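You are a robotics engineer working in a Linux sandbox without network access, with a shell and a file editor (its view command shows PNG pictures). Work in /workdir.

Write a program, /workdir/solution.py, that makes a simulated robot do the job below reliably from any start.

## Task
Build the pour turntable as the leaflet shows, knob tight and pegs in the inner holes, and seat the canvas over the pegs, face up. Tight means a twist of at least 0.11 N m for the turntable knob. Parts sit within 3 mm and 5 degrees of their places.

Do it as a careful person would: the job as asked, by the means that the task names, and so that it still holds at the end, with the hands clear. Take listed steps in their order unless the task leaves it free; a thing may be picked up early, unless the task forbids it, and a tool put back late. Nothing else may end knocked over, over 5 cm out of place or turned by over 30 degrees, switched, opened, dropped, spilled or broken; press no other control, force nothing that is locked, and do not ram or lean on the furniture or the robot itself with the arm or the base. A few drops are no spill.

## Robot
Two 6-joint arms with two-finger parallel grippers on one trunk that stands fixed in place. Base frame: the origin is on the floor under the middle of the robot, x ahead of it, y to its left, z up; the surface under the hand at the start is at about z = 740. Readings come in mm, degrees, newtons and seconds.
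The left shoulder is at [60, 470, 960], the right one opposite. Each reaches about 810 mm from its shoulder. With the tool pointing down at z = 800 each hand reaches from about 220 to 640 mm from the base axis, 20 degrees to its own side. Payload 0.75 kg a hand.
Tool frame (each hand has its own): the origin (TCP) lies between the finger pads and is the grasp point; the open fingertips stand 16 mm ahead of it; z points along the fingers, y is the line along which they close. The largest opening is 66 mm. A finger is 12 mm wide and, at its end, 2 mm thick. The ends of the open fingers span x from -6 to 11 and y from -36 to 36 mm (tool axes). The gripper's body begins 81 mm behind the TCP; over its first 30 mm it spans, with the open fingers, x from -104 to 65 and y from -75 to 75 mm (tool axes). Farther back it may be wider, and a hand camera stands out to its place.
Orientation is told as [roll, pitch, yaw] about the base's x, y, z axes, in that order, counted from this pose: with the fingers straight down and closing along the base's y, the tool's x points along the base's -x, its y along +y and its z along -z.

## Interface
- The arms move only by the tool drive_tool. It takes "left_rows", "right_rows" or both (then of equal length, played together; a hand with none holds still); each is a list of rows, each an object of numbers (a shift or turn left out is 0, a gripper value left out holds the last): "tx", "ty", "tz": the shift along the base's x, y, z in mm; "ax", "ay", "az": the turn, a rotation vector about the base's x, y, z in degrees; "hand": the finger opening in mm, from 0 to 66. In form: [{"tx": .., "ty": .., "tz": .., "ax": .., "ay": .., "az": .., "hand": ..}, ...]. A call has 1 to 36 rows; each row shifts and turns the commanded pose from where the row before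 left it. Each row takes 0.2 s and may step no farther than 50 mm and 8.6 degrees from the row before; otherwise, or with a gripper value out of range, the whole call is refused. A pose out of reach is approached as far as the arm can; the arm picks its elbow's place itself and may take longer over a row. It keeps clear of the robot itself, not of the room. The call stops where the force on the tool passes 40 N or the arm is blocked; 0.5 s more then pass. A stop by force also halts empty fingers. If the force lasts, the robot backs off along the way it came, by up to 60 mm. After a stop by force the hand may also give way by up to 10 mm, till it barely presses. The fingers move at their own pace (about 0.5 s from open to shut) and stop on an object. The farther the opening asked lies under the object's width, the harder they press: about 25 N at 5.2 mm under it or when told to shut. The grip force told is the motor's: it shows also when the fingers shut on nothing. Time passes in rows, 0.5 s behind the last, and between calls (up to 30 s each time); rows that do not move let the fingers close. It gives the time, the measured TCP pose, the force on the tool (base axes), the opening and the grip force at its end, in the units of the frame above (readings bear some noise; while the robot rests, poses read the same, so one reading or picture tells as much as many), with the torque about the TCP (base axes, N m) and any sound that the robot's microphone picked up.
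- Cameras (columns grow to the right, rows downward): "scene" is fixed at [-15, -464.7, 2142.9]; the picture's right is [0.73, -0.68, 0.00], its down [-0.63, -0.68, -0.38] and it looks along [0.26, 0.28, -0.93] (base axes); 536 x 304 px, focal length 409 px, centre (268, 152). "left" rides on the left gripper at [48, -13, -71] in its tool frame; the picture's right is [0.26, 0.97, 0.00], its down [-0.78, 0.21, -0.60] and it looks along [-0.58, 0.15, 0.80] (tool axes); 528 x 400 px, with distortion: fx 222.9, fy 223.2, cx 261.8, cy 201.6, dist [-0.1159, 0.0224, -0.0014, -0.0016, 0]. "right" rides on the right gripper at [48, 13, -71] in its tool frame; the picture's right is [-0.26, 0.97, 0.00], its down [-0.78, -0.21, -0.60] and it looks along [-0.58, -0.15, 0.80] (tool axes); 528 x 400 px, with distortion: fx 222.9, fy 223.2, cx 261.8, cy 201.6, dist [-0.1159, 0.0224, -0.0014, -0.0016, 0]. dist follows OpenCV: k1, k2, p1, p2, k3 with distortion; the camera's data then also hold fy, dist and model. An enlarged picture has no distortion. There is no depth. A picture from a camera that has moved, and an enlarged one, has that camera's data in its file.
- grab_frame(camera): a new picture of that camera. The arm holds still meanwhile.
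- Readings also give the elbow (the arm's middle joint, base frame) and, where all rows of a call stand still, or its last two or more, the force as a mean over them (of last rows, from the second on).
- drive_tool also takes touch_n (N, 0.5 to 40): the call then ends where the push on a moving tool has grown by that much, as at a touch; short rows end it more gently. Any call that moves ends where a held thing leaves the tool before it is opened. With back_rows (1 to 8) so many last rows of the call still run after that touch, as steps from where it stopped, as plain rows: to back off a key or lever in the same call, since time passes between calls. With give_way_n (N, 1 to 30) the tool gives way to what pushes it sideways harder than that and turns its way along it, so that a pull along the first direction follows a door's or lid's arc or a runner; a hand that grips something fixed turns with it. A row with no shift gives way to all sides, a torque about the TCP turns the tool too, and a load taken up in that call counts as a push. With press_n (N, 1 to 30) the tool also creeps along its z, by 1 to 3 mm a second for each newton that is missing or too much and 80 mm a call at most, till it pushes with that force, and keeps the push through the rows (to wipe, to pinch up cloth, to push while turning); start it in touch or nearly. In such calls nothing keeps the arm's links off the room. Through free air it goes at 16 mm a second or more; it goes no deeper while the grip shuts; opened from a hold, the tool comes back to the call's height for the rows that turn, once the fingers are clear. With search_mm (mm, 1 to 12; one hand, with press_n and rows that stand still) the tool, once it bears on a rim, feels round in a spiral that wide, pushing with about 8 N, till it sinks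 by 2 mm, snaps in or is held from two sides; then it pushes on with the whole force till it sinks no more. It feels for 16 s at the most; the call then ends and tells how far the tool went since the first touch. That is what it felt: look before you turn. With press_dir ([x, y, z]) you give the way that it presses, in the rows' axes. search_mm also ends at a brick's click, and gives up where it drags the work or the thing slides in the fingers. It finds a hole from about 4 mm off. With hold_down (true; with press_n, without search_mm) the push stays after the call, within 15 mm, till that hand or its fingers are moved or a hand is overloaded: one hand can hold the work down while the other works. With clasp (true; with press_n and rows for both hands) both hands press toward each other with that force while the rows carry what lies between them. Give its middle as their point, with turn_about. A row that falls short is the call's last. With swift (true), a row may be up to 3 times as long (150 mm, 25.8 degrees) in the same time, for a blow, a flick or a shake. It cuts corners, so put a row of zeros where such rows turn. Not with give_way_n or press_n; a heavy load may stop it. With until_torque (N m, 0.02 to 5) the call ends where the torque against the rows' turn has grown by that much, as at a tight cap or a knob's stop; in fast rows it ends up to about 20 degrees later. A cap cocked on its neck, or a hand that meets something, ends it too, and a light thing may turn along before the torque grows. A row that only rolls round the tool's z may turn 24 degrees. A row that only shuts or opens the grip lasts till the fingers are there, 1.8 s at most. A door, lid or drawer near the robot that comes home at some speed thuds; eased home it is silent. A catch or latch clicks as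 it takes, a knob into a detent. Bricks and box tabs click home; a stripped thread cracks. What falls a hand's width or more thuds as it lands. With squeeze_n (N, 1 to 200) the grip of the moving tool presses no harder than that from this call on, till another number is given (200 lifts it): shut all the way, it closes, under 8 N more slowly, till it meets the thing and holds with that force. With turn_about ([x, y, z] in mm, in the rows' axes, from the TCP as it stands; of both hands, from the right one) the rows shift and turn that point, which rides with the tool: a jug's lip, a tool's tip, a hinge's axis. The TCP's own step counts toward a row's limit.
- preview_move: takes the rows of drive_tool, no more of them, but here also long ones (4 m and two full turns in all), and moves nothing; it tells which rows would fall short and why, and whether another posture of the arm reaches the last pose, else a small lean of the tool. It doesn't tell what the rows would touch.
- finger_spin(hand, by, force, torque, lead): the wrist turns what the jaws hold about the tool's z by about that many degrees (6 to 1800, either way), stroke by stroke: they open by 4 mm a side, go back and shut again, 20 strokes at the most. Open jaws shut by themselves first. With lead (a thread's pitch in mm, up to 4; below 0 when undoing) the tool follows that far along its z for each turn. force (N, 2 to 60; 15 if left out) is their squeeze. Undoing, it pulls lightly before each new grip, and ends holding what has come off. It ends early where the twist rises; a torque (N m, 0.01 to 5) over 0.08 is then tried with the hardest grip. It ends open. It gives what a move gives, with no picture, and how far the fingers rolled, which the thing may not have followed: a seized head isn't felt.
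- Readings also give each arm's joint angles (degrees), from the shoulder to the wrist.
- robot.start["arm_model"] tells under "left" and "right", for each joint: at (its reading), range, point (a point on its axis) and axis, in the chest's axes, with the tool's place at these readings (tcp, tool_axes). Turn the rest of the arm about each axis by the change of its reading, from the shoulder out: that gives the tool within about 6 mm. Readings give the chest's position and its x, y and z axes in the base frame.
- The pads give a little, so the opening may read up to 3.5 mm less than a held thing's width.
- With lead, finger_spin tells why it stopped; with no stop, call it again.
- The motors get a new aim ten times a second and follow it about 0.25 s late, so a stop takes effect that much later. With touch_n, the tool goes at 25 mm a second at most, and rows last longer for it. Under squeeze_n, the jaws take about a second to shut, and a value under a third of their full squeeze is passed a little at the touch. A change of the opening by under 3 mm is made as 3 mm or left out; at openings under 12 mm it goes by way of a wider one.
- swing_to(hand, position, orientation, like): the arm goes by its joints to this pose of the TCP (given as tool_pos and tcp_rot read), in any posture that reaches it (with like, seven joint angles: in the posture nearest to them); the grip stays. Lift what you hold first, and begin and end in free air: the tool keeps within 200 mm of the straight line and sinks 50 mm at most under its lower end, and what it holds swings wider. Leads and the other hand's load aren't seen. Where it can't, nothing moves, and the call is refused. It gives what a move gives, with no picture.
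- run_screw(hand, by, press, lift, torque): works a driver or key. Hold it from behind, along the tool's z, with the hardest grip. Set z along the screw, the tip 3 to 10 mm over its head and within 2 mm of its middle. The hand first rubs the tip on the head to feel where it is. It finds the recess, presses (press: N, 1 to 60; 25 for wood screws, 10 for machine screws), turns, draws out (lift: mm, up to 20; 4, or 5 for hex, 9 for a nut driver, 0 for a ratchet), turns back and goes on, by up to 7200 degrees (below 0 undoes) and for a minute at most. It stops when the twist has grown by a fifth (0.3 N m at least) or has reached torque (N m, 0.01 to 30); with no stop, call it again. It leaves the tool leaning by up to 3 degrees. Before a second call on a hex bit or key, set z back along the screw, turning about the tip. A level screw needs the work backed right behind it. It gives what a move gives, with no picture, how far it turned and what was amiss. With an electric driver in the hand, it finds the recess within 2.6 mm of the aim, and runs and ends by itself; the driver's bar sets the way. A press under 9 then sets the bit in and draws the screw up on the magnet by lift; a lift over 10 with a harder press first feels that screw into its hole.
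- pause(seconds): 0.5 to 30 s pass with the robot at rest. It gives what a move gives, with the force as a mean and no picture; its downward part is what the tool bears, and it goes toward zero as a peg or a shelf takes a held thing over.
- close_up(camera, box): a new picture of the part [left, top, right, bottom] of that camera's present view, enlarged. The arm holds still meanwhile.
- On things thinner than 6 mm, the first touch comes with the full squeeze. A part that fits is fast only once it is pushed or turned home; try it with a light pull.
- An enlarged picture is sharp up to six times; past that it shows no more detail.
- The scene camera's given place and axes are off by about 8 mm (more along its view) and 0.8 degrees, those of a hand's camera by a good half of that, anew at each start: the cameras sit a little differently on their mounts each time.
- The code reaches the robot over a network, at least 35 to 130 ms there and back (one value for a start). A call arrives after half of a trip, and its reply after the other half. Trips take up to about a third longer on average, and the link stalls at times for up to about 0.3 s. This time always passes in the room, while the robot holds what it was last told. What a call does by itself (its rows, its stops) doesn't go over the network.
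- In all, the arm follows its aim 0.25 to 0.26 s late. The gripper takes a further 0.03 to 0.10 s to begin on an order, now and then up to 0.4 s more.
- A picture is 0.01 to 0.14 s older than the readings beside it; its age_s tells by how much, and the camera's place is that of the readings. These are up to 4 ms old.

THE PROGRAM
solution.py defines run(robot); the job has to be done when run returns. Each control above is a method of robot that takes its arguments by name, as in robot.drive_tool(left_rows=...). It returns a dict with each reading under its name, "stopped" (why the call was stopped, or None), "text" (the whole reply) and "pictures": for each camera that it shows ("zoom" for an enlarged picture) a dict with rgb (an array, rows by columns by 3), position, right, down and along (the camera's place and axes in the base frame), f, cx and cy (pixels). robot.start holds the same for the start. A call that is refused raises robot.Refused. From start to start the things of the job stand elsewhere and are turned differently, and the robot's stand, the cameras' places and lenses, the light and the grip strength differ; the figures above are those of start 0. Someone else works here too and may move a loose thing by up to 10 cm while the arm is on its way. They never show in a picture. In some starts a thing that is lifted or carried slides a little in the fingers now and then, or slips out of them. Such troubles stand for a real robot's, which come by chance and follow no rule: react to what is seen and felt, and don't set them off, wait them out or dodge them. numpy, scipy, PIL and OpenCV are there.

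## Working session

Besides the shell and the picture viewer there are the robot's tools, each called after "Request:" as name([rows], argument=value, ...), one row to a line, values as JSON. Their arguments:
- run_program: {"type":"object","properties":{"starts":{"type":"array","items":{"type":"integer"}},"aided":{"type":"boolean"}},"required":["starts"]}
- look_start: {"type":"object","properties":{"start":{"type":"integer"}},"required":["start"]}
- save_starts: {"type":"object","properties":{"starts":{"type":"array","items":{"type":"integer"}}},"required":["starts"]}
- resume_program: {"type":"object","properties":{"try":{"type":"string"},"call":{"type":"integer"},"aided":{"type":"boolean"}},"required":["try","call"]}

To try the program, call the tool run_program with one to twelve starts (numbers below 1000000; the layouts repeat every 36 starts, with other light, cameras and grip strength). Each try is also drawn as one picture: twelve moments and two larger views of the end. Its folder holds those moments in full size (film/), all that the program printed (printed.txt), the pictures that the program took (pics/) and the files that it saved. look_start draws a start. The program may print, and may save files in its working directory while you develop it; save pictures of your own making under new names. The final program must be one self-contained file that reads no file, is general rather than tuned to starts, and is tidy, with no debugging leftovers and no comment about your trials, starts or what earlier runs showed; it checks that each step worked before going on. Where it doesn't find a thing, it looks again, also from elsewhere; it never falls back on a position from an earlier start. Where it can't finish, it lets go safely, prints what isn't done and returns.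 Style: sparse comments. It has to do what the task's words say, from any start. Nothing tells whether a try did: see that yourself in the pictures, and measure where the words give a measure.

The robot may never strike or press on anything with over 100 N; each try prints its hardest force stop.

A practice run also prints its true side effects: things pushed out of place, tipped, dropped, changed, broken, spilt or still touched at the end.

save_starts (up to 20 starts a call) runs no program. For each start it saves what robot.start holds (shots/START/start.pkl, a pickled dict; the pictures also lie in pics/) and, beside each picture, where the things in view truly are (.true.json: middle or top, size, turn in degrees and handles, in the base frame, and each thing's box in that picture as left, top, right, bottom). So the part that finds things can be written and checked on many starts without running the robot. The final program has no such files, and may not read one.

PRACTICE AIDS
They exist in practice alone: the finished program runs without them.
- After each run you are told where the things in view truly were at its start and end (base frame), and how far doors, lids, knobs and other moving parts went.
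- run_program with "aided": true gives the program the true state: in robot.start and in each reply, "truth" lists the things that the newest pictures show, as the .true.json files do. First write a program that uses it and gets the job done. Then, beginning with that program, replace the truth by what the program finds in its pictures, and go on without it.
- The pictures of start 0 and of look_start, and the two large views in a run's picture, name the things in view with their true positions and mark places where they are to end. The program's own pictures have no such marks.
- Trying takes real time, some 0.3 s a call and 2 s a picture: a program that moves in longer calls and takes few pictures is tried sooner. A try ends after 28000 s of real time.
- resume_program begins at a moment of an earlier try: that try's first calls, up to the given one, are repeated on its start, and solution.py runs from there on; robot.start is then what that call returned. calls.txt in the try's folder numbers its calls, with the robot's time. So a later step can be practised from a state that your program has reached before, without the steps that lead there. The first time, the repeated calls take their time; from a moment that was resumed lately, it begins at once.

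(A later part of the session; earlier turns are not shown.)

```bash
cd /workdir && cat src/h_handle.py src/i_job.py
```

```text
# ---------------------------------------------------------------- taking and placing

Hold = collections.namedtuple('Hold', 'cost arm tool width opening goal')
# Height at which a thing is pinched, lowest height for the fingertips, and its width there.
GRIPS = {'bearing': (7, 2.2, 34), 'collar': (7, 2.2, 26), 'knob': (8, 2.5, 34), 'hub': (19, 11.5, 54),
         'blue arm': (7, 2.2, 20), 'silver arm': (7, 2.2, 20), 'peg': (25, 17, 23), 'base': (50, 34, 10)}
PINCH = np.array([PAD, 0, 8])
LEANS = (-60, -50, -42, -34, -26, -18, -9, 0, 12, 25, 40, 48)


def pinch(R, spot, floor):
    """The tool's pose with the spot deep between the pads and the fingertips no lower than the floor."""
    lowest = min((R @ (x - PAD, y, 0))[2] for x in (-0.5, 9.5) for y in (-12, 12))
    depth = np.clip((spot[2] + lowest - floor) / -R[2, 2], 1, 14)
    return pose(R, spot - R @ (PAD, 0, 16 - depth))


def stand_off(thing):
    """How far back along its axis the tool waits before it goes for the thing."""
    return 32 + (22 if is_lying(thing.pose) else thing.shape.high[2] - GRIPS[thing.kind][1])


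def upright_grasps(thing, rough):
    """Costs, tool poses and widths for pinching a thing. Rough ones only do for shifting it about."""
    T, (height, floor, width) = thing.pose, GRIPS[thing.kind]
    if 'arm' in thing.kind:
        places, cants = ((-30, 30, -70, 70), (0, -10, 10, -20, 20)) if rough else ((-30, 30), (0,))
        for x, flip, lean, cant in itertools.product(places, (0, np.pi), LEANS, cants):
            R = facing(yaw_of(T) + flip, lean * DEG, cant * DEG)
            unseen = x * np.cos(flip) > 0
            cost = (lean / 35) ** 2 + (cant / 12) ** 2 + (abs(x) > 50) * 2 + unseen * 1.5
            yield cost, pinch(R, apply(T, (x, 0, height)), T[2, 3] + floor), width
    else:
        on_axis = thing.kind == 'knob' and not rough
        for yaw, lean in itertools.product(range(0, 360, 15), (0,) if on_axis else LEANS):
            tool = pinch(facing(yaw * DEG, lean * DEG), apply(T, (0, 0, height)), T[2, 3] + floor)
            yield (lean / 30) ** 2, tool @ shift(x=(PAD - 1.5) * on_axis), width


def lying_grasps(thing, rough):
    T, yaw, (height, _, width) = thing.pose, top_toward(thing.pose), GRIPS[thing.kind]
    for flip, lean in itertools.product((0, np.pi), LEANS):
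        across = facing(yaw + np.pi / 2 + flip, lean * DEG)
        if 'arm' in thing.kind:
            for x in (-33, 33) * rough:
                yield (lean / 25) ** 2, pinch(across, thing.middle + x * T[:3, 0] + 6 * UP, TABLE + 11), 12
            continue
        spot = apply(T, (0, 0, height))
        for cant in (0, -12, 12):
            R = facing(yaw + flip, lean * DEG, cant * DEG)
            yield (lean / 60) ** 2 + abs(cant) / 6, pinch(R, spot, max(TABLE + 2, spot[2] - 8)), width
        if rough:
            yield 3 + (lean / 40) ** 2, pinch(across, thing.middle, TABLE + 2), thing.shape.high[2]


class Handler(Worker):
    def effort(self, arm, T, bodies, opening, back, rise, load=None):
        """What it costs to work at a pose, which the tool nears along its axis and from above."""
        poses = [T, T @ shift(z=-back), shift(z=rise) @ T]
        cost = 0.0
        for P in poses:
            cost = max(cost, arm.strain(arm.joints(P, 1)))
            if cost == np.inf:
                return cost
        points, room = arm.cloud(opening)
        P = np.vstack([apply(P, points) for P in poses + [T @ shift(z=-back / 2), shift(z=rise / 2) @ T]])
        gaps = clearances(bodies, P, np.tile(room, 5), 15)
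        if gaps.min() < 1.5 or (apply(T, points)[:, 2] - room).min() < TABLE + 0.5:
            return np.inf
        return cost + (((15 - gaps) / 6) ** 2).sum()

    def holds(self, thing, arms, rough=False):
        """The ways in which a thing can be taken from where it is, best first."""
        bodies, found = self.world.bodies([thing]), []
        lying = is_lying(thing.pose)
        for (cost, T, width), arm in itertools.product((lying_grasps if lying else upright_grasps)(thing, rough), arms):
            for gap_, extra in ((9, 0), (5, 1.5)):
                opening = min(width + 2 * gap_, OPEN)
                effort = self.effort(arm, T, bodies, opening, stand_off(thing), 0 if lying else 45)
                if effort < np.inf:
                    found.append(Hold(cost + extra + effort, arm, T, width, opening, None))
                if effort < 2 or arm.strain(arm.joints(T, 1)) == np.inf:
                    break
        return sorted(found, key=lambda hold: hold.cost)

    def plan(self, thing, goals, arms, rise, rough=False, limit=14):
        """The best Hold that also lets the thing be put at one of the goals, which come with their costs."""
        bodies, best = self.world.bodies([thing]), Hold(limit, *[None] * 5)
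        goals = sorted(goals, key=lambda goal: goal[0])
        places = np.array([T for _, T in goals]).reshape(-1, 4, 4)
        for hold in self.holds(thing, arms, rough):
            relative = inv(thing.pose) @ hold.tool
            wrists = (places @ relative @ (0, 0, -HAND, 1))[:, :3]
            for cost, goal in itertools.compress(goals, norm(wrists - hold.arm.shoulder) < 600):
                if hold.cost + cost >= best.cost:
                    break
                cost += hold.cost + self.effort(hold.arm, goal @ relative, bodies, hold.opening, 45, rise)
                if cost < best.cost:
                    best = hold._replace(cost=cost, goal=goal)
        return best if best.arm else None

    def take(self, thing, hold):
        """Look once more from close by, go down and shut the fingers on the thing."""
        arm, relative = hold.arm, inv(thing.pose) @ hold.tool
        self.go(arm, hold.tool @ shift(z=-stand_off(thing)), width=OPEN)
        if thing.holder is None:
            sight = self.see(arm, thing, None, self.guesses(thing, 2))
            if sight is None:
                thing.checked = False
                raise Trouble(f'the {thing.kind} is no longer where it was')
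            self.learn(arm, thing, sight, anew=True)
        T = thing.pose @ relative
        arm.fingers(hold.opening)
        arm.straight(T @ shift(z=-22), 5)
        if arm.creep(T, PINCH, T[:3, 2]) > 2.5:
            arm.straight(T @ shift(z=-stand_off(thing)))
            thing.checked = False
            raise Trouble(f'the hand did not get down to the {thing.kind}')
        width = arm.fingers(0)
        local = inv(arm.pose) @ thing.pose
        local = shift(y=-apply(local @ relative, PINCH)[1]) @ local
        if not -5 < width - hold.width < 2:
            self.release(arm, hold.opening, stand_off(thing))
            thing.checked = False
            raise Trouble(f'the fingers did not get hold of the {thing.kind}')
        thing.fix(arm, local)
        arm.held, arm.grip, arm.opening = thing, width, hold.opening

    def pick(self, thing, hold):
        """Take a thing and lift it clear."""
        arm = hold.arm
        self.take(thing, hold)
        near_spindle = norm(thing.pose[:2, 3] - self.part['base'].pose[:2, 3]) < 20
        rise = max(45, (TABLE + TIP_TOP + 15 - thing.pose[2, 3]) * near_spindle)
        way = -hold.tool[:3, 2] if is_lying(thing.pose) else UP
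        for length, pace in ((12, 4), (rise - 12, 8)):
            arm.straight(shift(*length * way) @ arm.tool(arm.want), pace)
            self.check_grip(arm)
        self.see_held(arm)

    def see_held(self, arm):
        """Measure how the thing lies in the fingers."""
        self.check_grip(arm)
        thing = arm.held
        for slack in (1, 3):
            sight = self.see(arm, thing, np.array([0.7 * DEG, 2.5 * DEG, 1 * DEG, 1, 0.3, 1]) * slack)
            if sight:
                thing.local = inv(arm.pose) @ sight.pose
                return
        raise Trouble(f'the {thing.kind} cannot be made out in the fingers')

    def release(self, arm, opening, back):
        """Open the fingers and draw back along the tool's axis."""
        arm.held = None
        arm.fingers(opening)
        arm.straight(arm.tool(arm.want) @ shift(z=-back), 7)

    def sink(self, arm, goal, entry=0.0, push=4.0, enough=3.0):
        """Lower the held thing until it is borne, and rub it off any rim. Gives its height over the goal then."""
        local, point = arm.held.local, arm.held.local[:3, 3]
        for _ in range(5):
            height = arm.creep(shift(z=-3) @ goal @ inv(local), point, push=push, guided=entry + 2) - 3
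            self.check_grip(arm)
            if not enough < height < entry + 4 or not arm.rub(point, (2.5, 3, 3.5, 4, 4.5, 5, 5, 5)):
                break
            goal = shift(*-arm.miss(goal @ inv(local), point)[3:5]) @ goal
            entry = min(entry, height)
        return height

    def set_down(self, arm, goal):
        """Put what the hand holds on the table."""
        thing = arm.held
        self.go(arm, shift(z=25) @ goal @ inv(thing.local))
        self.see_held(arm)
        self.sink(arm, goal, push=2.5)
        thing.rest(self.resting(thing, thing.pose))
        self.release(arm, arm.opening, stand_off(thing))

    def free_room(self, skip, lane=None):
        """A lookup of the distance from points on the table to its edges, to all that stands on it and to a lane."""
        free = cv2.erode(self.table_top.astype(np.uint8), np.ones((9, 9)))
        cells = lambda P: np.round((np.asarray(P)[..., :2] - CORNER) / CELL).astype(np.int32)[..., ::-1]
        for thing in self.world.standing(skip):
            for solid in thing.shape.solids:
                cv2.fillConvexPoly(free, cv2.convexHull(cells(apply(thing.pose, solid.corners))), 0)
        if lane is not None:
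            start, end = (tuple(cells(p).tolist()) for p in lane)
            cv2.line(free, start, end, 0, int(170 / CELL))
            cv2.circle(free, end, int(125 / CELL), 0, -1)
        room = cv2.distanceTransform(np.pad(free, 1), cv2.DIST_L2, 5)[1:-1, 1:-1] * CELL
        return lambda P: room[tuple(np.moveaxis(np.clip(cells(P)[..., ::-1], 0, np.array(MAP_SIZE) - 1), -1, 0))]

    def free_spots(self, thing, arms, lane=None):
        """Poses on the table where the thing is in nobody's way and handy for one of the arms, with their costs."""
        base, here = self.part['base'].pose[:2, 3], thing.middle[:2]
        room, found = self.free_room([thing], lane or (base, base)), []
        lying, bar = is_lying(thing.pose), 'arm' in thing.kind
        for xy in itertools.product(range(230, 640, 22), range(-680, 560, 22)):
            reach = np.array([norm(xy - arm.shoulder[:2]) for arm in arms])
            cost = ((np.maximum(reach - 500, 0) / 60) ** 2 + (np.maximum(300 - reach, 0) / 40) ** 2).min() + norm(here - xy) / 400
            if cost > 10 or room(xy) < 25:
                continue
            for yaw in np.arange(0, 360, 30) * DEG:
                T = shift(*xy, TABLE) @ spin(z=yaw)
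                gap_ = room(apply(T, thing.shape.cloud)).min() if bar else room(xy) - thing.shape.high[0]
                crowded = (max((100 if lying else 45) - gap_, 0) / (30 if lying else 15)) ** 2
                if gap_ < 14:
                    continue
                if lying and bar:  # set on an edge, it falls flat
                    found += [(cost + crowded, shift(z=7.1) @ T @ spin(x=way * 45 * DEG)) for way in (-1, 1)]
                elif lying:
                    tools = [pose(facing(yaw + flip, 42 * DEG * np.cos(flip)), (*xy, TABLE + 15)) for flip in (0, np.pi)]
                    later = min(arm.strain(arm.joints(tool, 1)) for arm in arms for tool in tools)
                    found += [(cost + crowded + later + 2, laid(thing, xy, yaw))] + [(cost + crowded, T)] * (thing.kind != 'peg')
                else:
                    found.append((cost + crowded, T))
        spots = []
        for cost, T in sorted(found, key=lambda spot: spot[0]):
            if len(spots) < 400 and cost < 20 and not (
                    spots and (np.abs(np.array([old for _, old in spots]) - T) < (0.3, 0.3, 0.3, 40)).all((1, 2)).any()):
                spots.append((cost, T))
        return spots

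    def aside_plan(self, thing, arms, lane=None):
        return self.plan(thing, self.free_spots(thing, arms, lane), self.arms, 45, True, 30)

    def move_aside(self, thing, arms, lane=None):
        """Bring a thing to a free spot that is handy for one of the arms."""
        if not thing.checked:
            self.inspect(thing)
        hold = self.aside_plan(thing, arms, lane)
        if hold is None:
            raise Trouble(f'the {thing.kind} cannot be reached')
        self.pick(thing, hold)
        self.set_down(hold.arm, hold.goal)


# ---------------------------------------------------------------- building the turntable

# Height of each part's underside on the spindle, and the part that it is lined up with.
STACK = {'bearing': (29, 'base'), 'hub': (40.7, 'base'), 'blue arm': (67.4, 'hub'), 'silver arm': (67.4, 'blue arm'),
         'collar': (79.4, 'base'), 'knob': (101, 'base')}
ROUND = ('bearing', 'collar', 'peg')
STROKE = 145 * DEG
# The twist to be read at the knob: twice what counts as tight, and the wrist's friction on top.
TIGHT = 0.27


def around_hole(x):
    return np.vstack([circle(4.5, 12, 8, x)[0], [(x + dx, y, 12) for dx in (-30, 30) for y in (-10, 10)]])


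class Builder(Handler):
    def prepare(self):
        for arm in self.arms:
            arm.glide([arm.joints(shift(z=max(1020 - arm.pose[2, 3], 0)) @ arm.pose), arm.park], hand=OPEN)
        for arm in self.arms:
            arm.swing(arm.park)
        base, canvas = self.part['base'], self.part['canvas']
        self.search([base, canvas])
        self.calibrate(self.right, [(base, 240), (base, 220), (base, 240), (base, 200), (base, 240)])
        self.calibrate(self.left, [(canvas, 300), (canvas, 280), (base, 260), (canvas, 280), (base, 240)])
        self.part['battens'].checked = True
        self.survey()

    def look_near(self, arm, T, thing, sigma, focus=None):
        """Measure a part of the turntable from pose T, or from as near to it as the held thing allows."""
        bodies, views = self.world.bodies(), []
        for dx, dy in itertools.product(range(-90, 91, 30), repeat=2):
            q = arm.joints(shift(dx, dy) @ T, 1)
            if arm.strain(q) < np.inf and self.room(arm, arm.tool(q), bodies, 12, load=arm.load) > 10:
                views.append((np.hypot(dx, dy) / 100 + 4 * max(0.55 - self.shows(arm, q, thing, focus), 0), q))
        for _, q in sorted(views, key=lambda view: view[0])[:2]:
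            self.go(arm, q=q)
            sight = self.see(arm, thing, sigma, focus=focus)
            if sight:
                level = shift(*sight.pose[:2, 3], thing.pose[2, 3]) @ spin(z=yaw_of(sight.pose))
                mark = Mark(level, np.r_[sigma[:2], spread(0, 60, 60, 0.6)[2:]])
                self.world.add_view(mark, arm, sight.q, sight.seen, sight.info)
                self.world.adjust()
                self.follow(thing, mark.pose)
                top = apply(mark.pose, (0, 0, thing.shape.high[2]))
< truncated lines 285-331 >
... + norm(way) / 100 + (norm(way) > 0)
                + (np.maximum(norm(spots - shoulders[0]) - 660, 0) / 50) ** 2 + (np.maximum(360 - spots[:, 0], 0) / 30) ** 2)
        cost += 100 * (room(start + np.linspace(0, 1, 20)[:, None, None] * way).min(0) < min(88, room(start) - 2))
        for kind, wanted in (('canvas', 180), ('leaflet', 135)):
            if self.part[kind].mark:
                P = apply(inv(self.part[kind].pose), np.c_[spots, np.full(len(spots), self.part[kind].pose[2, 3] + 5)])
                cost += (np.maximum(wanted - self.part[kind].shape.solids[0].distance(P), 0) / 20) ** 2
        blocked = []
        for thing in loose:
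            P = apply(thing.pose, thing.shape.cloud)[:, None, :2] - start
            along = np.clip((P * way).sum(2) / (norm(way) ** 2 + 1e-9), 0, 1)
            blocked.append((norm(P - along[..., None] * way).min(0) < np.minimum(95, norm(P).min() - 2)))
            cost += 1.5 * blocked[-1] + 0.5 * (norm(P - way).min(0) < 125)
        k = cost.argmin()
        return spots[k], [thing for thing, hit in zip(loose, blocked) if hit[k]]

    def place_base(self):
        """Slide the base, which is too heavy to lift, to where the knob and the canvas can be put on."""
        base = self.part['base']
        for _ in range(10):
            if not base.checked:
                self.inspect(base)
            start, (spot, blockers) = base.pose[:2, 3], self.base_spot()
            if norm(spot - start) < 12:
                return
            if blockers:
                self.move_aside(blockers[0], self.arms if blockers[0].kind == 'peg' else [self.right], (start, spot))
                continue
            goals = [(8 * (1 - share), shift(*(spot - start) * share) @ base.pose) for share in (1, 0.7, 0.4)]
            hold = self.plan(base, goals, self.arms, 0, limit=40)
            if hold is None:
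                break
            self.take(base, hold)
            arm = hold.arm
            arm.straight(shift(*(hold.goal[:2, 3] - base.pose[:2, 3])) @ arm.tool(arm.want), 6)
            base.rest(self.resting(base, base.pose))
            self.release(arm, hold.opening, stand_off(base))
        raise Trouble('the base could not be brought within reach')

    def lay_ready(self):
        """Fetch the knob into the right hand's reach while the cross of arms is not yet in the way."""
        knob = self.part['knob']
        if knob.known and self.plan(knob, self.seats('knob'), [self.right], 35) is None:
            with contextlib.suppress(Trouble):
                self.move_aside(knob, [self.right])

    def turn_table(self, angle):
        """Turn the cross of arms by the end of one of them."""
        centre, best = self.part['base'].pose[:3, 3], (np.inf,)
        turned = lambda a: shift(*centre) @ spin(z=a) @ shift(*-centre)
        bars = [bar for bar in (self.part['blue arm'], self.part['silver arm']) if self.is_on(bar)]
        riders = [thing for thing in self.world.things if thing in bars or thing.holder in bars]
        bodies, pegs = self.world.bodies(riders), self.world.bodies(set(self.world.things) - set(riders) | set(bars))
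        for bar, end, x, lean, arm in itertools.product(bars, (0, np.pi), (122, 58), (0, 15, 30), self.arms):
            for flip in (0, np.pi):
                R = facing(yaw_of(bar.pose) + end + flip, lean * np.cos(flip) * DEG)
                T = pinch(R, apply(bar.pose @ spin(z=end), (x, 0, 7)), bar.pose[2, 3])
                cost = max(self.effort(arm, turned(angle * t) @ T, bodies, 44, 50, 0) for t in (0, 0.33, 0.67, 1))
                roll = arm.joints(turned(angle) @ T, 1)[5] - arm.joints(T, 1)[5]
                if cost < best[0] and abs(roll) < np.pi and self.room(arm, T, pegs, 9, 20) > 4:
                    best = (cost, arm, T)
        if best[0] > 50:
            raise Trouble('the turntable cannot be turned')
        _, arm, T = best
        self.go(arm, T @ shift(z=-55), width=44)
        arm.straight(T @ shift(z=-30), 5)
        if arm.creep(T, PINCH, T[:3, 2], pace=3) < 3 and arm.fingers(14) > 16.5:
            start = arm.tool(arm.want)
            arm.play([arm.joints(turned(a) @ start) for a in np.linspace(0, angle, int(abs(angle) / (2.5 * DEG)) + 2)[1:]])
            self.part['hub'].local = self.part['hub'].local @ spin(z=wrap(yaw_of(arm.pose) - yaw_of(T)))
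        self.release(arm, 44, 55)
        self.find_turntable(arm)

    @staticmethod
    def is_on(thing):
        return isinstance(thing.holder, Thing)

    def best_turn(self, plan, angles):
        """The Hold that a plan gives, and the turn of the cross that it needs first."""
        hub, best = self.part['hub'], (np.inf, None, 0)
        start = hub.local
        for angle in angles if self.is_on(self.part['blue arm']) else (0,):
            extra = (angle != 0) * 3 + abs(angle) / 90
            if extra + 3 < best[0]:
                hub.local = start if angle == 0 else start @ spin(z=angle * DEG)
                hold = plan()
                if hold and hold.cost + extra < best[0]:
                    best = (hold.cost + extra, hold, angle * DEG)
        hub.local = start
        return best[1:]

    def fetch(self, thing, goals, arms, rise):
        """Pick a thing up so that it can be put at one of the goals; make room or shift it if there is no such hold."""
        angles = (0, 30, -30, 60, -60, 90, -90) + (135, -135, 180) * (thing.kind == 'peg')
        for _ in range(7):
            if not thing.checked:
                self.inspect(thing)
            hold, angle = self.best_turn(lambda: self.plan(thing, goals(), arms, rise), angles)
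            if hold and not angle:
                self.pick(thing, hold)
                return hold
            if hold is None:
                hold, angle = self.best_turn(lambda: self.aside_plan(thing, arms), (0, 25, -25, 45))
            if angle:
                self.turn_table(np.clip(angle, -np.pi / 2, np.pi / 2))
            else:
                self.move_aside(thing, arms)
        raise Trouble(f'there is no way to bring the {thing.kind} to its place')

    def fit_on(self, hold, support, entry, focus=None, enough=3.0):
        """Line the held thing up with a part of the turntable and lower it to its goal, which is returned."""
        arm, thing, relative = hold.arm, hold.arm.held, inv(support.pose) @ hold.goal
        over = lambda goal: shift(z=entry + 25) @ goal @ inv(thing.local)
        sigma = spread(0.3, 0.1, 1.5, 0.5) if support.kind == 'base' else spread(1, 4, 1.5, 0.5)
        for _ in range(4):
            found = self.look_near(arm, over(support.pose @ relative), support, sigma, focus)
            if found is None:
                self.find_turntable(arm)
                continue
            goal = found @ relative
            self.go(arm, over(goal))
            self.see_held(arm)
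            height = self.sink(arm, goal, entry, 5, enough)
            for force in (14, 21) if thing.kind == 'peg' and height < entry else ():
                arm.press(thing.local[:3, 3], force)
                self.check_grip(arm)
                height = thing.pose[2, 3] - goal[2, 3]
                if height < 0.5:
                    break
            arm.ease()
            if height < 3:
                return goal
            arm.straight(over(shift(*(thing.pose - goal)[:2, 3]) @ goal), 5)
            self.see_held(arm)
        raise Trouble(f'the {thing.kind} does not go into its place')

    def fell_at(self, thing, place):
        return thing.mark is not None and norm(thing.pose[:2, 3] - place[:2]) < 12

    def confirm(self, arm, thing):
        """See a part that should now be on the turntable, from elsewhere too if need be."""
        tried = []
        for again in (False, True, True):
            if again and self.go_view(arm, thing, 190, unlike=tried):
                tried.append(arm.want)
            if sight := self.see(arm, thing, spread(1.5, 0.1 if thing.kind in ROUND else 2, 2.5, 2.5)):
                return sight
        thing.fix(None, None)
        thing.checked = False
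        raise Trouble(f'the {thing.kind} is not on the turntable')

    def stack(self, kind):
        thing, base, arm, (seat, support) = self.part[kind], self.part['base'], self.right, STACK[kind]
        holder = self.part['hub'] if 'arm' in kind else base
        if not base.checked:
            self.find_turntable(arm)
        if self.fell_at(thing, base.pose[:3, 3]):
            goal = thing.pose
            self.go_view(arm, thing, 220)
        else:
            hold = self.fetch(thing, lambda: self.seats(kind), self.arms, TIP_TOP - seat + 25)
            arm, goal = hold.arm, self.fit_on(hold, self.part[support], TIP_TOP - seat)
        thing.fix(holder, inv(holder.pose) @ shift(*base.pose[:2, 3], TABLE + seat) @ spin(z=yaw_of(goal)))
        thing.checked = True
        if arm.held:
            self.release(arm, arm.opening, TIP_TOP - seat + 20)
        seen = self.confirm(arm, thing).pose
        if seen[2, 3] - TABLE - seat > 4 or tilt_of(seen) > 5 * DEG:
            thing.local = inv(holder.pose) @ seen
            raise Trouble(f'the {kind} has not gone all the way down')

    def start_knob(self):
        """Set the knob on the spindle and give it most of a turn."""
        knob, base, arm = self.part['knob'], self.part['base'], self.right
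        hold = self.fetch(knob, lambda: self.seats('knob'), [arm], 35)
        goal = min((T for _, T in self.seats('knob')), key=lambda T: abs(arm.joints(T @ inv(knob.local), 1)[5] + 135 * DEG))
        goal = self.fit_on(hold._replace(goal=goal), base, 0)
        start = arm.tool(arm.want) @ knob.local
        arm.play([arm.joints(shift(z=-a / 360) @ start @ spin(z=-a * DEG) @ inv(knob.local)) for a in range(8, 273, 8)], level=True)
        knob.fix(base, shift(z=goal[2, 3] - TABLE))
        arm.held = None
        arm.fingers(46)

    def twist(self, arm):
        """Turn the gripped knob through one stroke, in small steps once it resists. True if it is tight."""
        while not arm.roll(STROKE, until_torque=0.12):
            if 'torque' not in arm.stopped:
                raise Trouble(f'the hand was stopped at the knob: {arm.stopped}')
            slack = 0
            while slack < 8 and arm.want[5] < HIGH[5]:
                arm.roll(arm.want[5] + 1.5 * DEG)
                if arm.torque[2] > TIGHT:
                    return True
                slack += arm.torque[2] < 0.14
            if arm.want[5] > STROKE - 10 * DEG:
                break
        return False

    def tighten(self):
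        knob, base, arm = self.part['knob'], self.part['base'], self.right
        if self.fell_at(knob, base.pose[:3, 3]):
            knob.fix(base, shift(z=STACK['knob'][0]))
        if not self.is_on(knob):
            self.start_knob()
        over = lambda: pose(facing(yaw_of(arm.pose) + np.pi), knob.pose[:3, 3] + 14 * UP)
        if norm(arm.pose[:3, 3] - over()[:3, 3]) > 20:
            self.go(arm, q=np.r_[arm.joints(shift(z=40) @ over(), 1)[:5], -STROKE], width=46)
        for _ in range(12):
            arm.roll(-STROKE)
            sight = self.see(arm, knob, spread(0.7, 0.1, 1.5, 1.5))
            if sight is None or tilt_of(sight.pose) > 4 * DEG:
                self.release(arm, 50, 50)
                knob.fix(None, None)
                knob.checked = False
                raise Trouble('the knob has not taken the thread')
            self.follow(base, sight.pose)
            knob.local = shift(z=sight.pose[2, 3] - TABLE)
            arm.creep(over(), PINCH * UP)
            arm.settle(over(), PINCH * UP)
            tight = 29 < arm.fingers(0) < 36 and self.twist(arm)
            arm.fingers(46)
            if tight:
                self.release(arm, 46, 50)
                if knob.local[2, 3] > 97:
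                    raise Trouble('the knob jams before it is down on the collar')
                return self.find_turntable(arm)
        raise Trouble('the knob does not get tight')

    def free_holes(self):
        holes = [(self.part[kind], x) for kind in ('blue arm', 'silver arm') for x in (-INNER_HOLE, INNER_HOLE)]
        return [(bar, x) for bar, x in holes if not any(peg.holder is bar and peg.local[0, 3] * x > 0 for peg in self.pegs)]

    def set_peg(self, peg):
        place = lambda hole: apply(hole[0].pose, (hole[1], 0, 0))
        hole = next((hole for hole in self.free_holes() if self.fell_at(peg, place(hole))), None)
        if hole:
            arm = min(self.arms, key=lambda arm: norm(place(hole) - arm.shoulder))
            self.go_view(arm, peg, 200)
        else:
            goals = lambda: [(0, bar.pose @ shift(x, 0, 12 - STEM) @ spin(z=yaw * DEG))
                             for bar, x in self.free_holes() for yaw in range(0, 360, 20)]
            hold = self.fetch(peg, goals, self.arms, 35)
            arm, hole = hold.arm, min(self.free_holes(), key=lambda hole: norm(place(hole) - hold.goal[:3, 3]))
            self.fit_on(hold, hole[0], STEM, around_hole(hole[1]), 6)
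        peg.fix(hole[0], shift(hole[1], 0, 12 - STEM))
        if arm.held:
            self.release(arm, arm.opening, 50)
        self.press_home(arm, peg)

    def press_home(self, arm, peg):
        """Measure a peg against the arm that it is in, and press it again while it stands proud or askew."""
        bar, local = peg.holder, peg.local
        for force in (20, 28, None):
            sight = self.confirm(arm, peg)
            below = self.see(arm, bar, spread(1, 3, 1.5, 0.6), focus=around_hole(local[0, 3]))
            if below:
                self.follow(bar, below.pose)
            off, info = gap((below or bar).pose @ local, sight.pose)[3:], sight.info[3:, 3:]
            proud = info[2] @ off / info[2, 2] if below else off[2] - 2
            _log('PROUD', round(proud, 1), off, round(tilt_of(sight.pose) / DEG, 1))  # DEV
            if proud < 2.2 and tilt_of(sight.pose) < 4 * DEG:
                return
            holds = self.holds(peg, self.arms)
            if force is None or not holds:
                raise Trouble('a peg does not go home')
            arm = holds[0].arm
            self.take(peg, holds[0])
            arm.press(peg.local[:3, 3], force)
            arm.ease()
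            peg.fix(bar, local)
            self.release(arm, arm.opening, 50)

    def set_pegs(self):
        """Set the pegs one by one; one that gives trouble waits until the others are in."""
        for peg in [peg for peg in self.pegs if self.is_on(peg) and peg.doubtful]:
            arm = min(self.arms, key=lambda arm: norm(peg.middle - arm.shoulder))
            self.go_view(arm, peg, 190)
            self.press_home(arm, peg)
            peg.doubtful = False
        while loose := [peg for peg in self.pegs if not self.is_on(peg)]:
            peg = min(loose, key=lambda peg: (peg.doubtful, not peg.known, peg.known and -peg.pose[1, 3]))
            peg.doubtful = True
            self.set_peg(peg)
            peg.doubtful = False
```

```bash
cd /workdir && sed -n 44,98p src/i_job.py; cat src/j_canvas.py
```

```text
                self.world.add_view(mark, arm, sight.q, sight.seen, sight.info)
                self.world.adjust()
                self.follow(thing, mark.pose)
                top = apply(mark.pose, (0, 0, thing.shape.high[2]))
                return shift(*top[:2], thing.pose[2, 3]) @ spin(z=yaw_of(mark.pose))
        return None

    def find_turntable(self, arm):
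        """Look for the base, and for the way in which what is on it is turned."""
        base = self.part['base']
        thing = next((self.part[kind] for kind in ('blue arm', 'hub') if self.is_on(self.part[kind])), base)
        tried = []
        for attempt in range(4):
            if attempt == 2 or not base.known:
                base.fix(None, None)
                self.search([base])
            if self.go_view(arm, thing, 230, unlike=tried):
                tried.append(arm.want)
                widest = 0 if thing is base else 84 if thing.kind != 'hub' and not self.is_on(self.part['silver arm']) else 36
                turns = sorted(range(-widest, widest + 1, 12), key=abs)
                sigma = spread(1, 0.1 if thing is base else 6, 5, 0.6)
                sight = self.see(arm, thing, None, [(thing.pose @ spin(z=a * DEG), sigma) for a in turns], enough=0.6)
                if sight:
                    return self.follow(thing, sight.pose)
        raise Trouble('the turntable could not be made out')

    def follow(self, thing, T):
        """Take over the place and the turn that were measured on a part of the turntable."""
        base, hub = self.part['base'], self.part['hub']
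        if thing is not base:
            hub.local = hub.local @ spin(z=wrap(yaw_of(T) - yaw_of(thing.pose)))
        if thing is base or norm(T[:2, 3] - base.pose[:2, 3]) > 1.5:
            base.rest(shift(*T[:2, 3], TABLE) @ spin(z=yaw_of(base.pose)))
            base.checked = True

    def seats(self, kind):
        """The poses in which a part may sit on the spindle, with their costs."""
        height, support = STACK[kind]
        yaws = {'blue arm': range(0, 360, 90), 'silver arm': (90, 270)}.get(kind, range(0, 360, 15))
        T = shift(*self.part['base'].pose[:2, 3], TABLE + height) @ spin(z=yaw_of(self.part[support].pose))
        return [(0, T @ spin(z=yaw * DEG)) for yaw in yaws]

    def base_spot(self):
        """Where the base should stand so that both arms reach it, and the loose things in its way there."""
        base, shoulders = self.part['base'], [arm.shoulder[:2] for arm in self.arms]
        loose = [thing for thing in self.world.standing() if thing.kind in LOOSE and thing.mark]
        room = self.free_room([thing for thing in self.world.things if thing in loose or thing is base or thing.holder])
        start = base.pose[:2, 3]
        spots = np.array([start, *itertools.product(range(280, 600, 8), range(-330, 100, 8))])
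        way = spots - start
        cost = ((np.maximum(norm(spots - shoulders[1]) - 530, 0) / 22) ** 2 + norm(way) / 100 + (norm(way) > 0)
                + (np.maximum(norm(spots - shoulders[0]) - 660, 0) / 50) ** 2 + (np.maximum(360 - spots[:, 0], 0) / 30) ** 2)
        cost += 100 * (room(start + np.linspace(0, 1, 20)[:, None, None] * way).min(0) < min(88, room(start) - 2))
        for kind, wanted in (('canvas', 180), ('leaflet', 135)):
            if self.part[kind].mark:


# ---------------------------------------------------------------- the canvas

# The pegs' shoulders over the arms' undersides; the canvas's height on its way; how far the fingers reach under it.
PEG_TOP, CARRY, BITE = 36.0, 140.0, 32.0
PINS = np.array([(s, t, 0) for s, t in SIGNS]) * INNER_HOLE / np.sqrt(2)
EdgeHold = collections.namedtuple('EdgeHold', 'cost side roll pitch home goal')


def edge_grip(side, roll, pitch=0, under=None):
    """The tool's pose, from the canvas, at the middle of an edge: shut, or open with a finger so far under the edge."""
    edge = spin(z=side * DEG) @ shift(x=-101.5, z=8.5 if under is None else -under)
    lower_finger = shift(x=0 if under is None else -OPEN / 2)
    return edge @ pose(facing(0, (pitch - 90) * DEG)) @ lower_finger @ spin(z=roll * DEG) @ shift(x=-PAD, z=BITE - 16)


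def carried(T):
    return shift(*T[:2, 3], TABLE + CARRY) @ spin(z=yaw_of(T))


def is_seated(T, goal, within):
    off = apply(inv(goal) @ T, PINS)
    return np.abs(off[:, 2]).max() < within and norm(off.mean(0)[:2]) < within


class Job(Builder):
    """The left hand carries the canvas by an edge while the right hand's camera watches from above."""

    edge = None

    def canvas_plan(self):
        """The best EdgeHold for carrying the canvas level from where it is onto the pegs."""
        canvas, arm, best = self.part['canvas'], self.left, EdgeHold(25, *[None] * 5)
        bodies = self.world.bodies([canvas])
        for side, roll, pitch in itertools.product(range(0, 360, 90), (-90, 90), (14, 20)):
            tool, grip = canvas.pose @ edge_grip(side, roll, pitch, 4), edge_grip(side, roll)
            cost = self.effort(arm, tool, bodies, OPEN, 70, 0) + (pitch - 14) / 4
            for quarter in range(4) if cost < best.cost else ():
                goal = self.part['blue arm'].pose @ shift(z=PEG_TOP) @ spin(z=(45 + 90 * quarter) * DEG)
                way = between(carried(canvas.pose) @ grip, carried(goal) @ grip, 9)
                joints = np.array([arm.joints(T, 1) for T in [tool] + way])
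                total = (cost + max(map(arm.strain, joints)) + self.effort(arm, goal @ grip, bodies, OPEN, 3, 30)
                         + self.effort(arm, goal @ edge_grip(side, roll, 14, 12), bodies, OPEN, 60, 0))
                if (total < best.cost and np.abs(np.diff(joints, axis=0)).max() < 50 * DEG
                        and min(self.room(arm, T, bodies, 20, 17, (canvas.shape, inv(grip))) for T in way) > 10):
                    best = EdgeHold(total, side, roll, pitch, canvas.pose, goal)
        return None if best.goal is None else best

    def line_up(self):
        """Turn the cross until the canvas can be brought onto it."""
        for _ in range(4):
            edge, angle = self.best_turn(self.canvas_plan, (0, 10, -10, 20, -20, 30, -30, 40, -40))
            if edge is None:
                break
            if not angle:
                return edge
            self.turn_table(angle)
        raise Trouble('there is no way to carry the canvas to the pegs')

    def lift_canvas(self):
        canvas, arm, edge = self.part['canvas'], self.left, self.edge
        opened, grip = edge_grip(edge.side, edge.roll, edge.pitch, 4), edge_grip(edge.side, edge.roll)
        for back in (110, 60):
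            self.go(arm, canvas.pose @ opened @ shift(z=-back), width=OPEN)
            sight = self.see(arm, canvas, spread(1, 1, 2, 2))
            if sight is None or norm(gap(canvas.pose, sight.pose)[3:]) > 15:
                canvas.checked = False
                raise Trouble('the canvas is no longer where it was')
            if canvas.mark:
                self.learn(arm, canvas, sight)
        T = sight.pose @ opened
        if arm.creep(T, PINCH, T[:3, 2], pace=4) > 5 or not 9 < arm.fingers(0) < 20:
            self.release(arm, OPEN, 70)
            canvas.checked = False
            raise Trouble('the fingers did not get hold of the canvas')
        canvas.fix(arm, inv(grip))
        arm.held, arm.grip = canvas, 12
        self.carry(sight.pose, 5)

    def carry(self, T, pace=8):
        """Take the canvas to the height for carrying, above pose T."""
        arm = self.left
        moved = arm.straight(carried(T) @ inv(arm.held.local), pace)
        self.check_grip(arm)
        if not moved:
            raise Trouble(f'the left hand was stopped: {arm.stopped}')

    def watch_canvas(self):
        canvas = self.part['canvas']
        for slack in (1, 3):
            if sight := self.see(self.right, canvas, spread(2, 2, 3, 4) * slack):
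                canvas.local = inv(canvas.holder.pose) @ sight.pose
                return sight.pose
        raise Trouble('the canvas cannot be made out')

    def measure_seat(self):
        """The canvas's place on the pegs, as the right hand's camera has it."""
        sights = [self.see(self.right, self.part[kind], spread(1, 3, 1.5, 0.6)) for kind in ('blue arm', 'silver arm')]
        if not all(sights):
            self.part['base'].checked = False
            raise Trouble('the turntable is no longer as it was')
        yaw = yaw_of(self.edge.goal)
        yaw += np.mean([wrap(yaw_of(sight.pose) - yaw - np.pi / 4, np.pi / 2) for sight in sights])
        return shift(*np.mean([apply(sight.pose, (0, 0, PEG_TOP)) for sight in sights], axis=0)) @ spin(z=yaw)

    def lower_canvas(self, goal):
        canvas, arm = self.part['canvas'], self.left
        for offset in ((0, 0), (1.5, 1.5), (-1.5, -1.5), (1.5, -1.5), (-1.5, 1.5)):
            self.carry(goal)
            for height in (22, 13, -2):
                self.watch_canvas()
                arm.creep(shift(*offset, height) @ goal @ inv(canvas.local), canvas.local[:3, 3], guided=9 * (height < 0), pace=2)
                self.check_grip(arm)
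            if is_seated(self.watch_canvas(), goal, 3.5):
                return
        raise Trouble('the canvas does not go down over the pegs')

    def seat_canvas(self):
        canvas, bar, arm = self.part['canvas'], self.part['blue arm'], self.left
        if not self.is_on(canvas):
            if not self.part['base'].checked:
                self.find_turntable(self.right)
            self.inspect(canvas)
            self.edge = self.line_up()
        self.go_view(self.right, bar, 290, slant=10)
        self.right.stays = True
        self.lift_canvas()
        self.carry(self.edge.home)
        goal = self.measure_seat()
        self.lower_canvas(goal)
        canvas.fix(bar, inv(bar.pose) @ canvas.pose)
        arm.held = None
        arm.fingers(OPEN)
        arm.straight(canvas.pose @ edge_grip(self.edge.side, self.edge.roll, 14, 12), 5)
        arm.straight(arm.tool(arm.want) @ shift(z=-60))
        if not is_seated(self.watch_canvas(), goal, 3):
            raise Trouble('the canvas does not lie flat on the pegs')

    def lay_canvas_back(self):
        canvas, arm, edge = self.part['canvas'], self.left, self.edge
        self.carry(canvas.pose)
        self.carry(edge.home)
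        arm.straight(edge.home @ edge_grip(edge.side, edge.roll, edge.pitch, 4), 3)
        canvas.rest(edge.home)
        self.release(arm, OPEN, 70)

    def empty_hands(self):
        """Put down whatever a step that went wrong has left in the hands."""
        for arm in self.arms:
            thing = arm.held
            if thing is self.part['canvas']:
                self.lay_canvas_back()
            elif thing:
                bodies, spots = self.world.bodies(), self.free_spots(thing, [arm])
                costs = [cost + self.effort(arm, T @ inv(thing.local), bodies, arm.opening, 30, 45) for cost, T in spots]
                if min(costs, default=np.inf) == np.inf:
                    raise Trouble(f'there is no room to put the {thing.kind} down')
                self.set_down(arm, spots[np.argmin(costs)][1])
        self.right.stays = False

    def attempt(self, step, tries):
        """Repeat a step until it has worked."""
        for left in reversed(range(tries)):
            try:
                self.empty_hands()
                return step()
            except (Trouble, self.robot.Refused) as trouble:
                if not left:
                    raise
                print(f'Trying again: {trouble}.')

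    def steps(self):
        return ([('looking the table over', self.prepare, 3), ('placing the base', self.place_base, 6),
                 ('laying the knob ready', self.lay_ready, 2)]
                + [(f'fitting the {kind}', functools.partial(self.stack, kind), 6) for kind in STACK if kind != 'knob']
                + [('tightening the knob', self.tighten, 6), ('setting the pegs', self.set_pegs, 12),
                   ('seating the canvas', self.seat_canvas, 6)])

    def finish(self):
        """Let go of everything and take the hands out of the way."""
        for action in [self.empty_hands] * 2 + [functools.partial(self.go_park, arm) for arm in self.arms]:
            with contextlib.suppress(Trouble, self.robot.Refused):
                action()


def run(robot):
    job = Job(robot)
    steps = job.steps()
    try:
        while steps:
            job.attempt(*steps[0][1:])
            steps.pop(0)
        print('The turntable is built and the canvas is seated.')
    except (Trouble, robot.Refused) as trouble:
        print(f'Stopped: {trouble}. Not done: {", ".join(name for name, _, _ in steps)}.')
    finally:
        job.finish()
```

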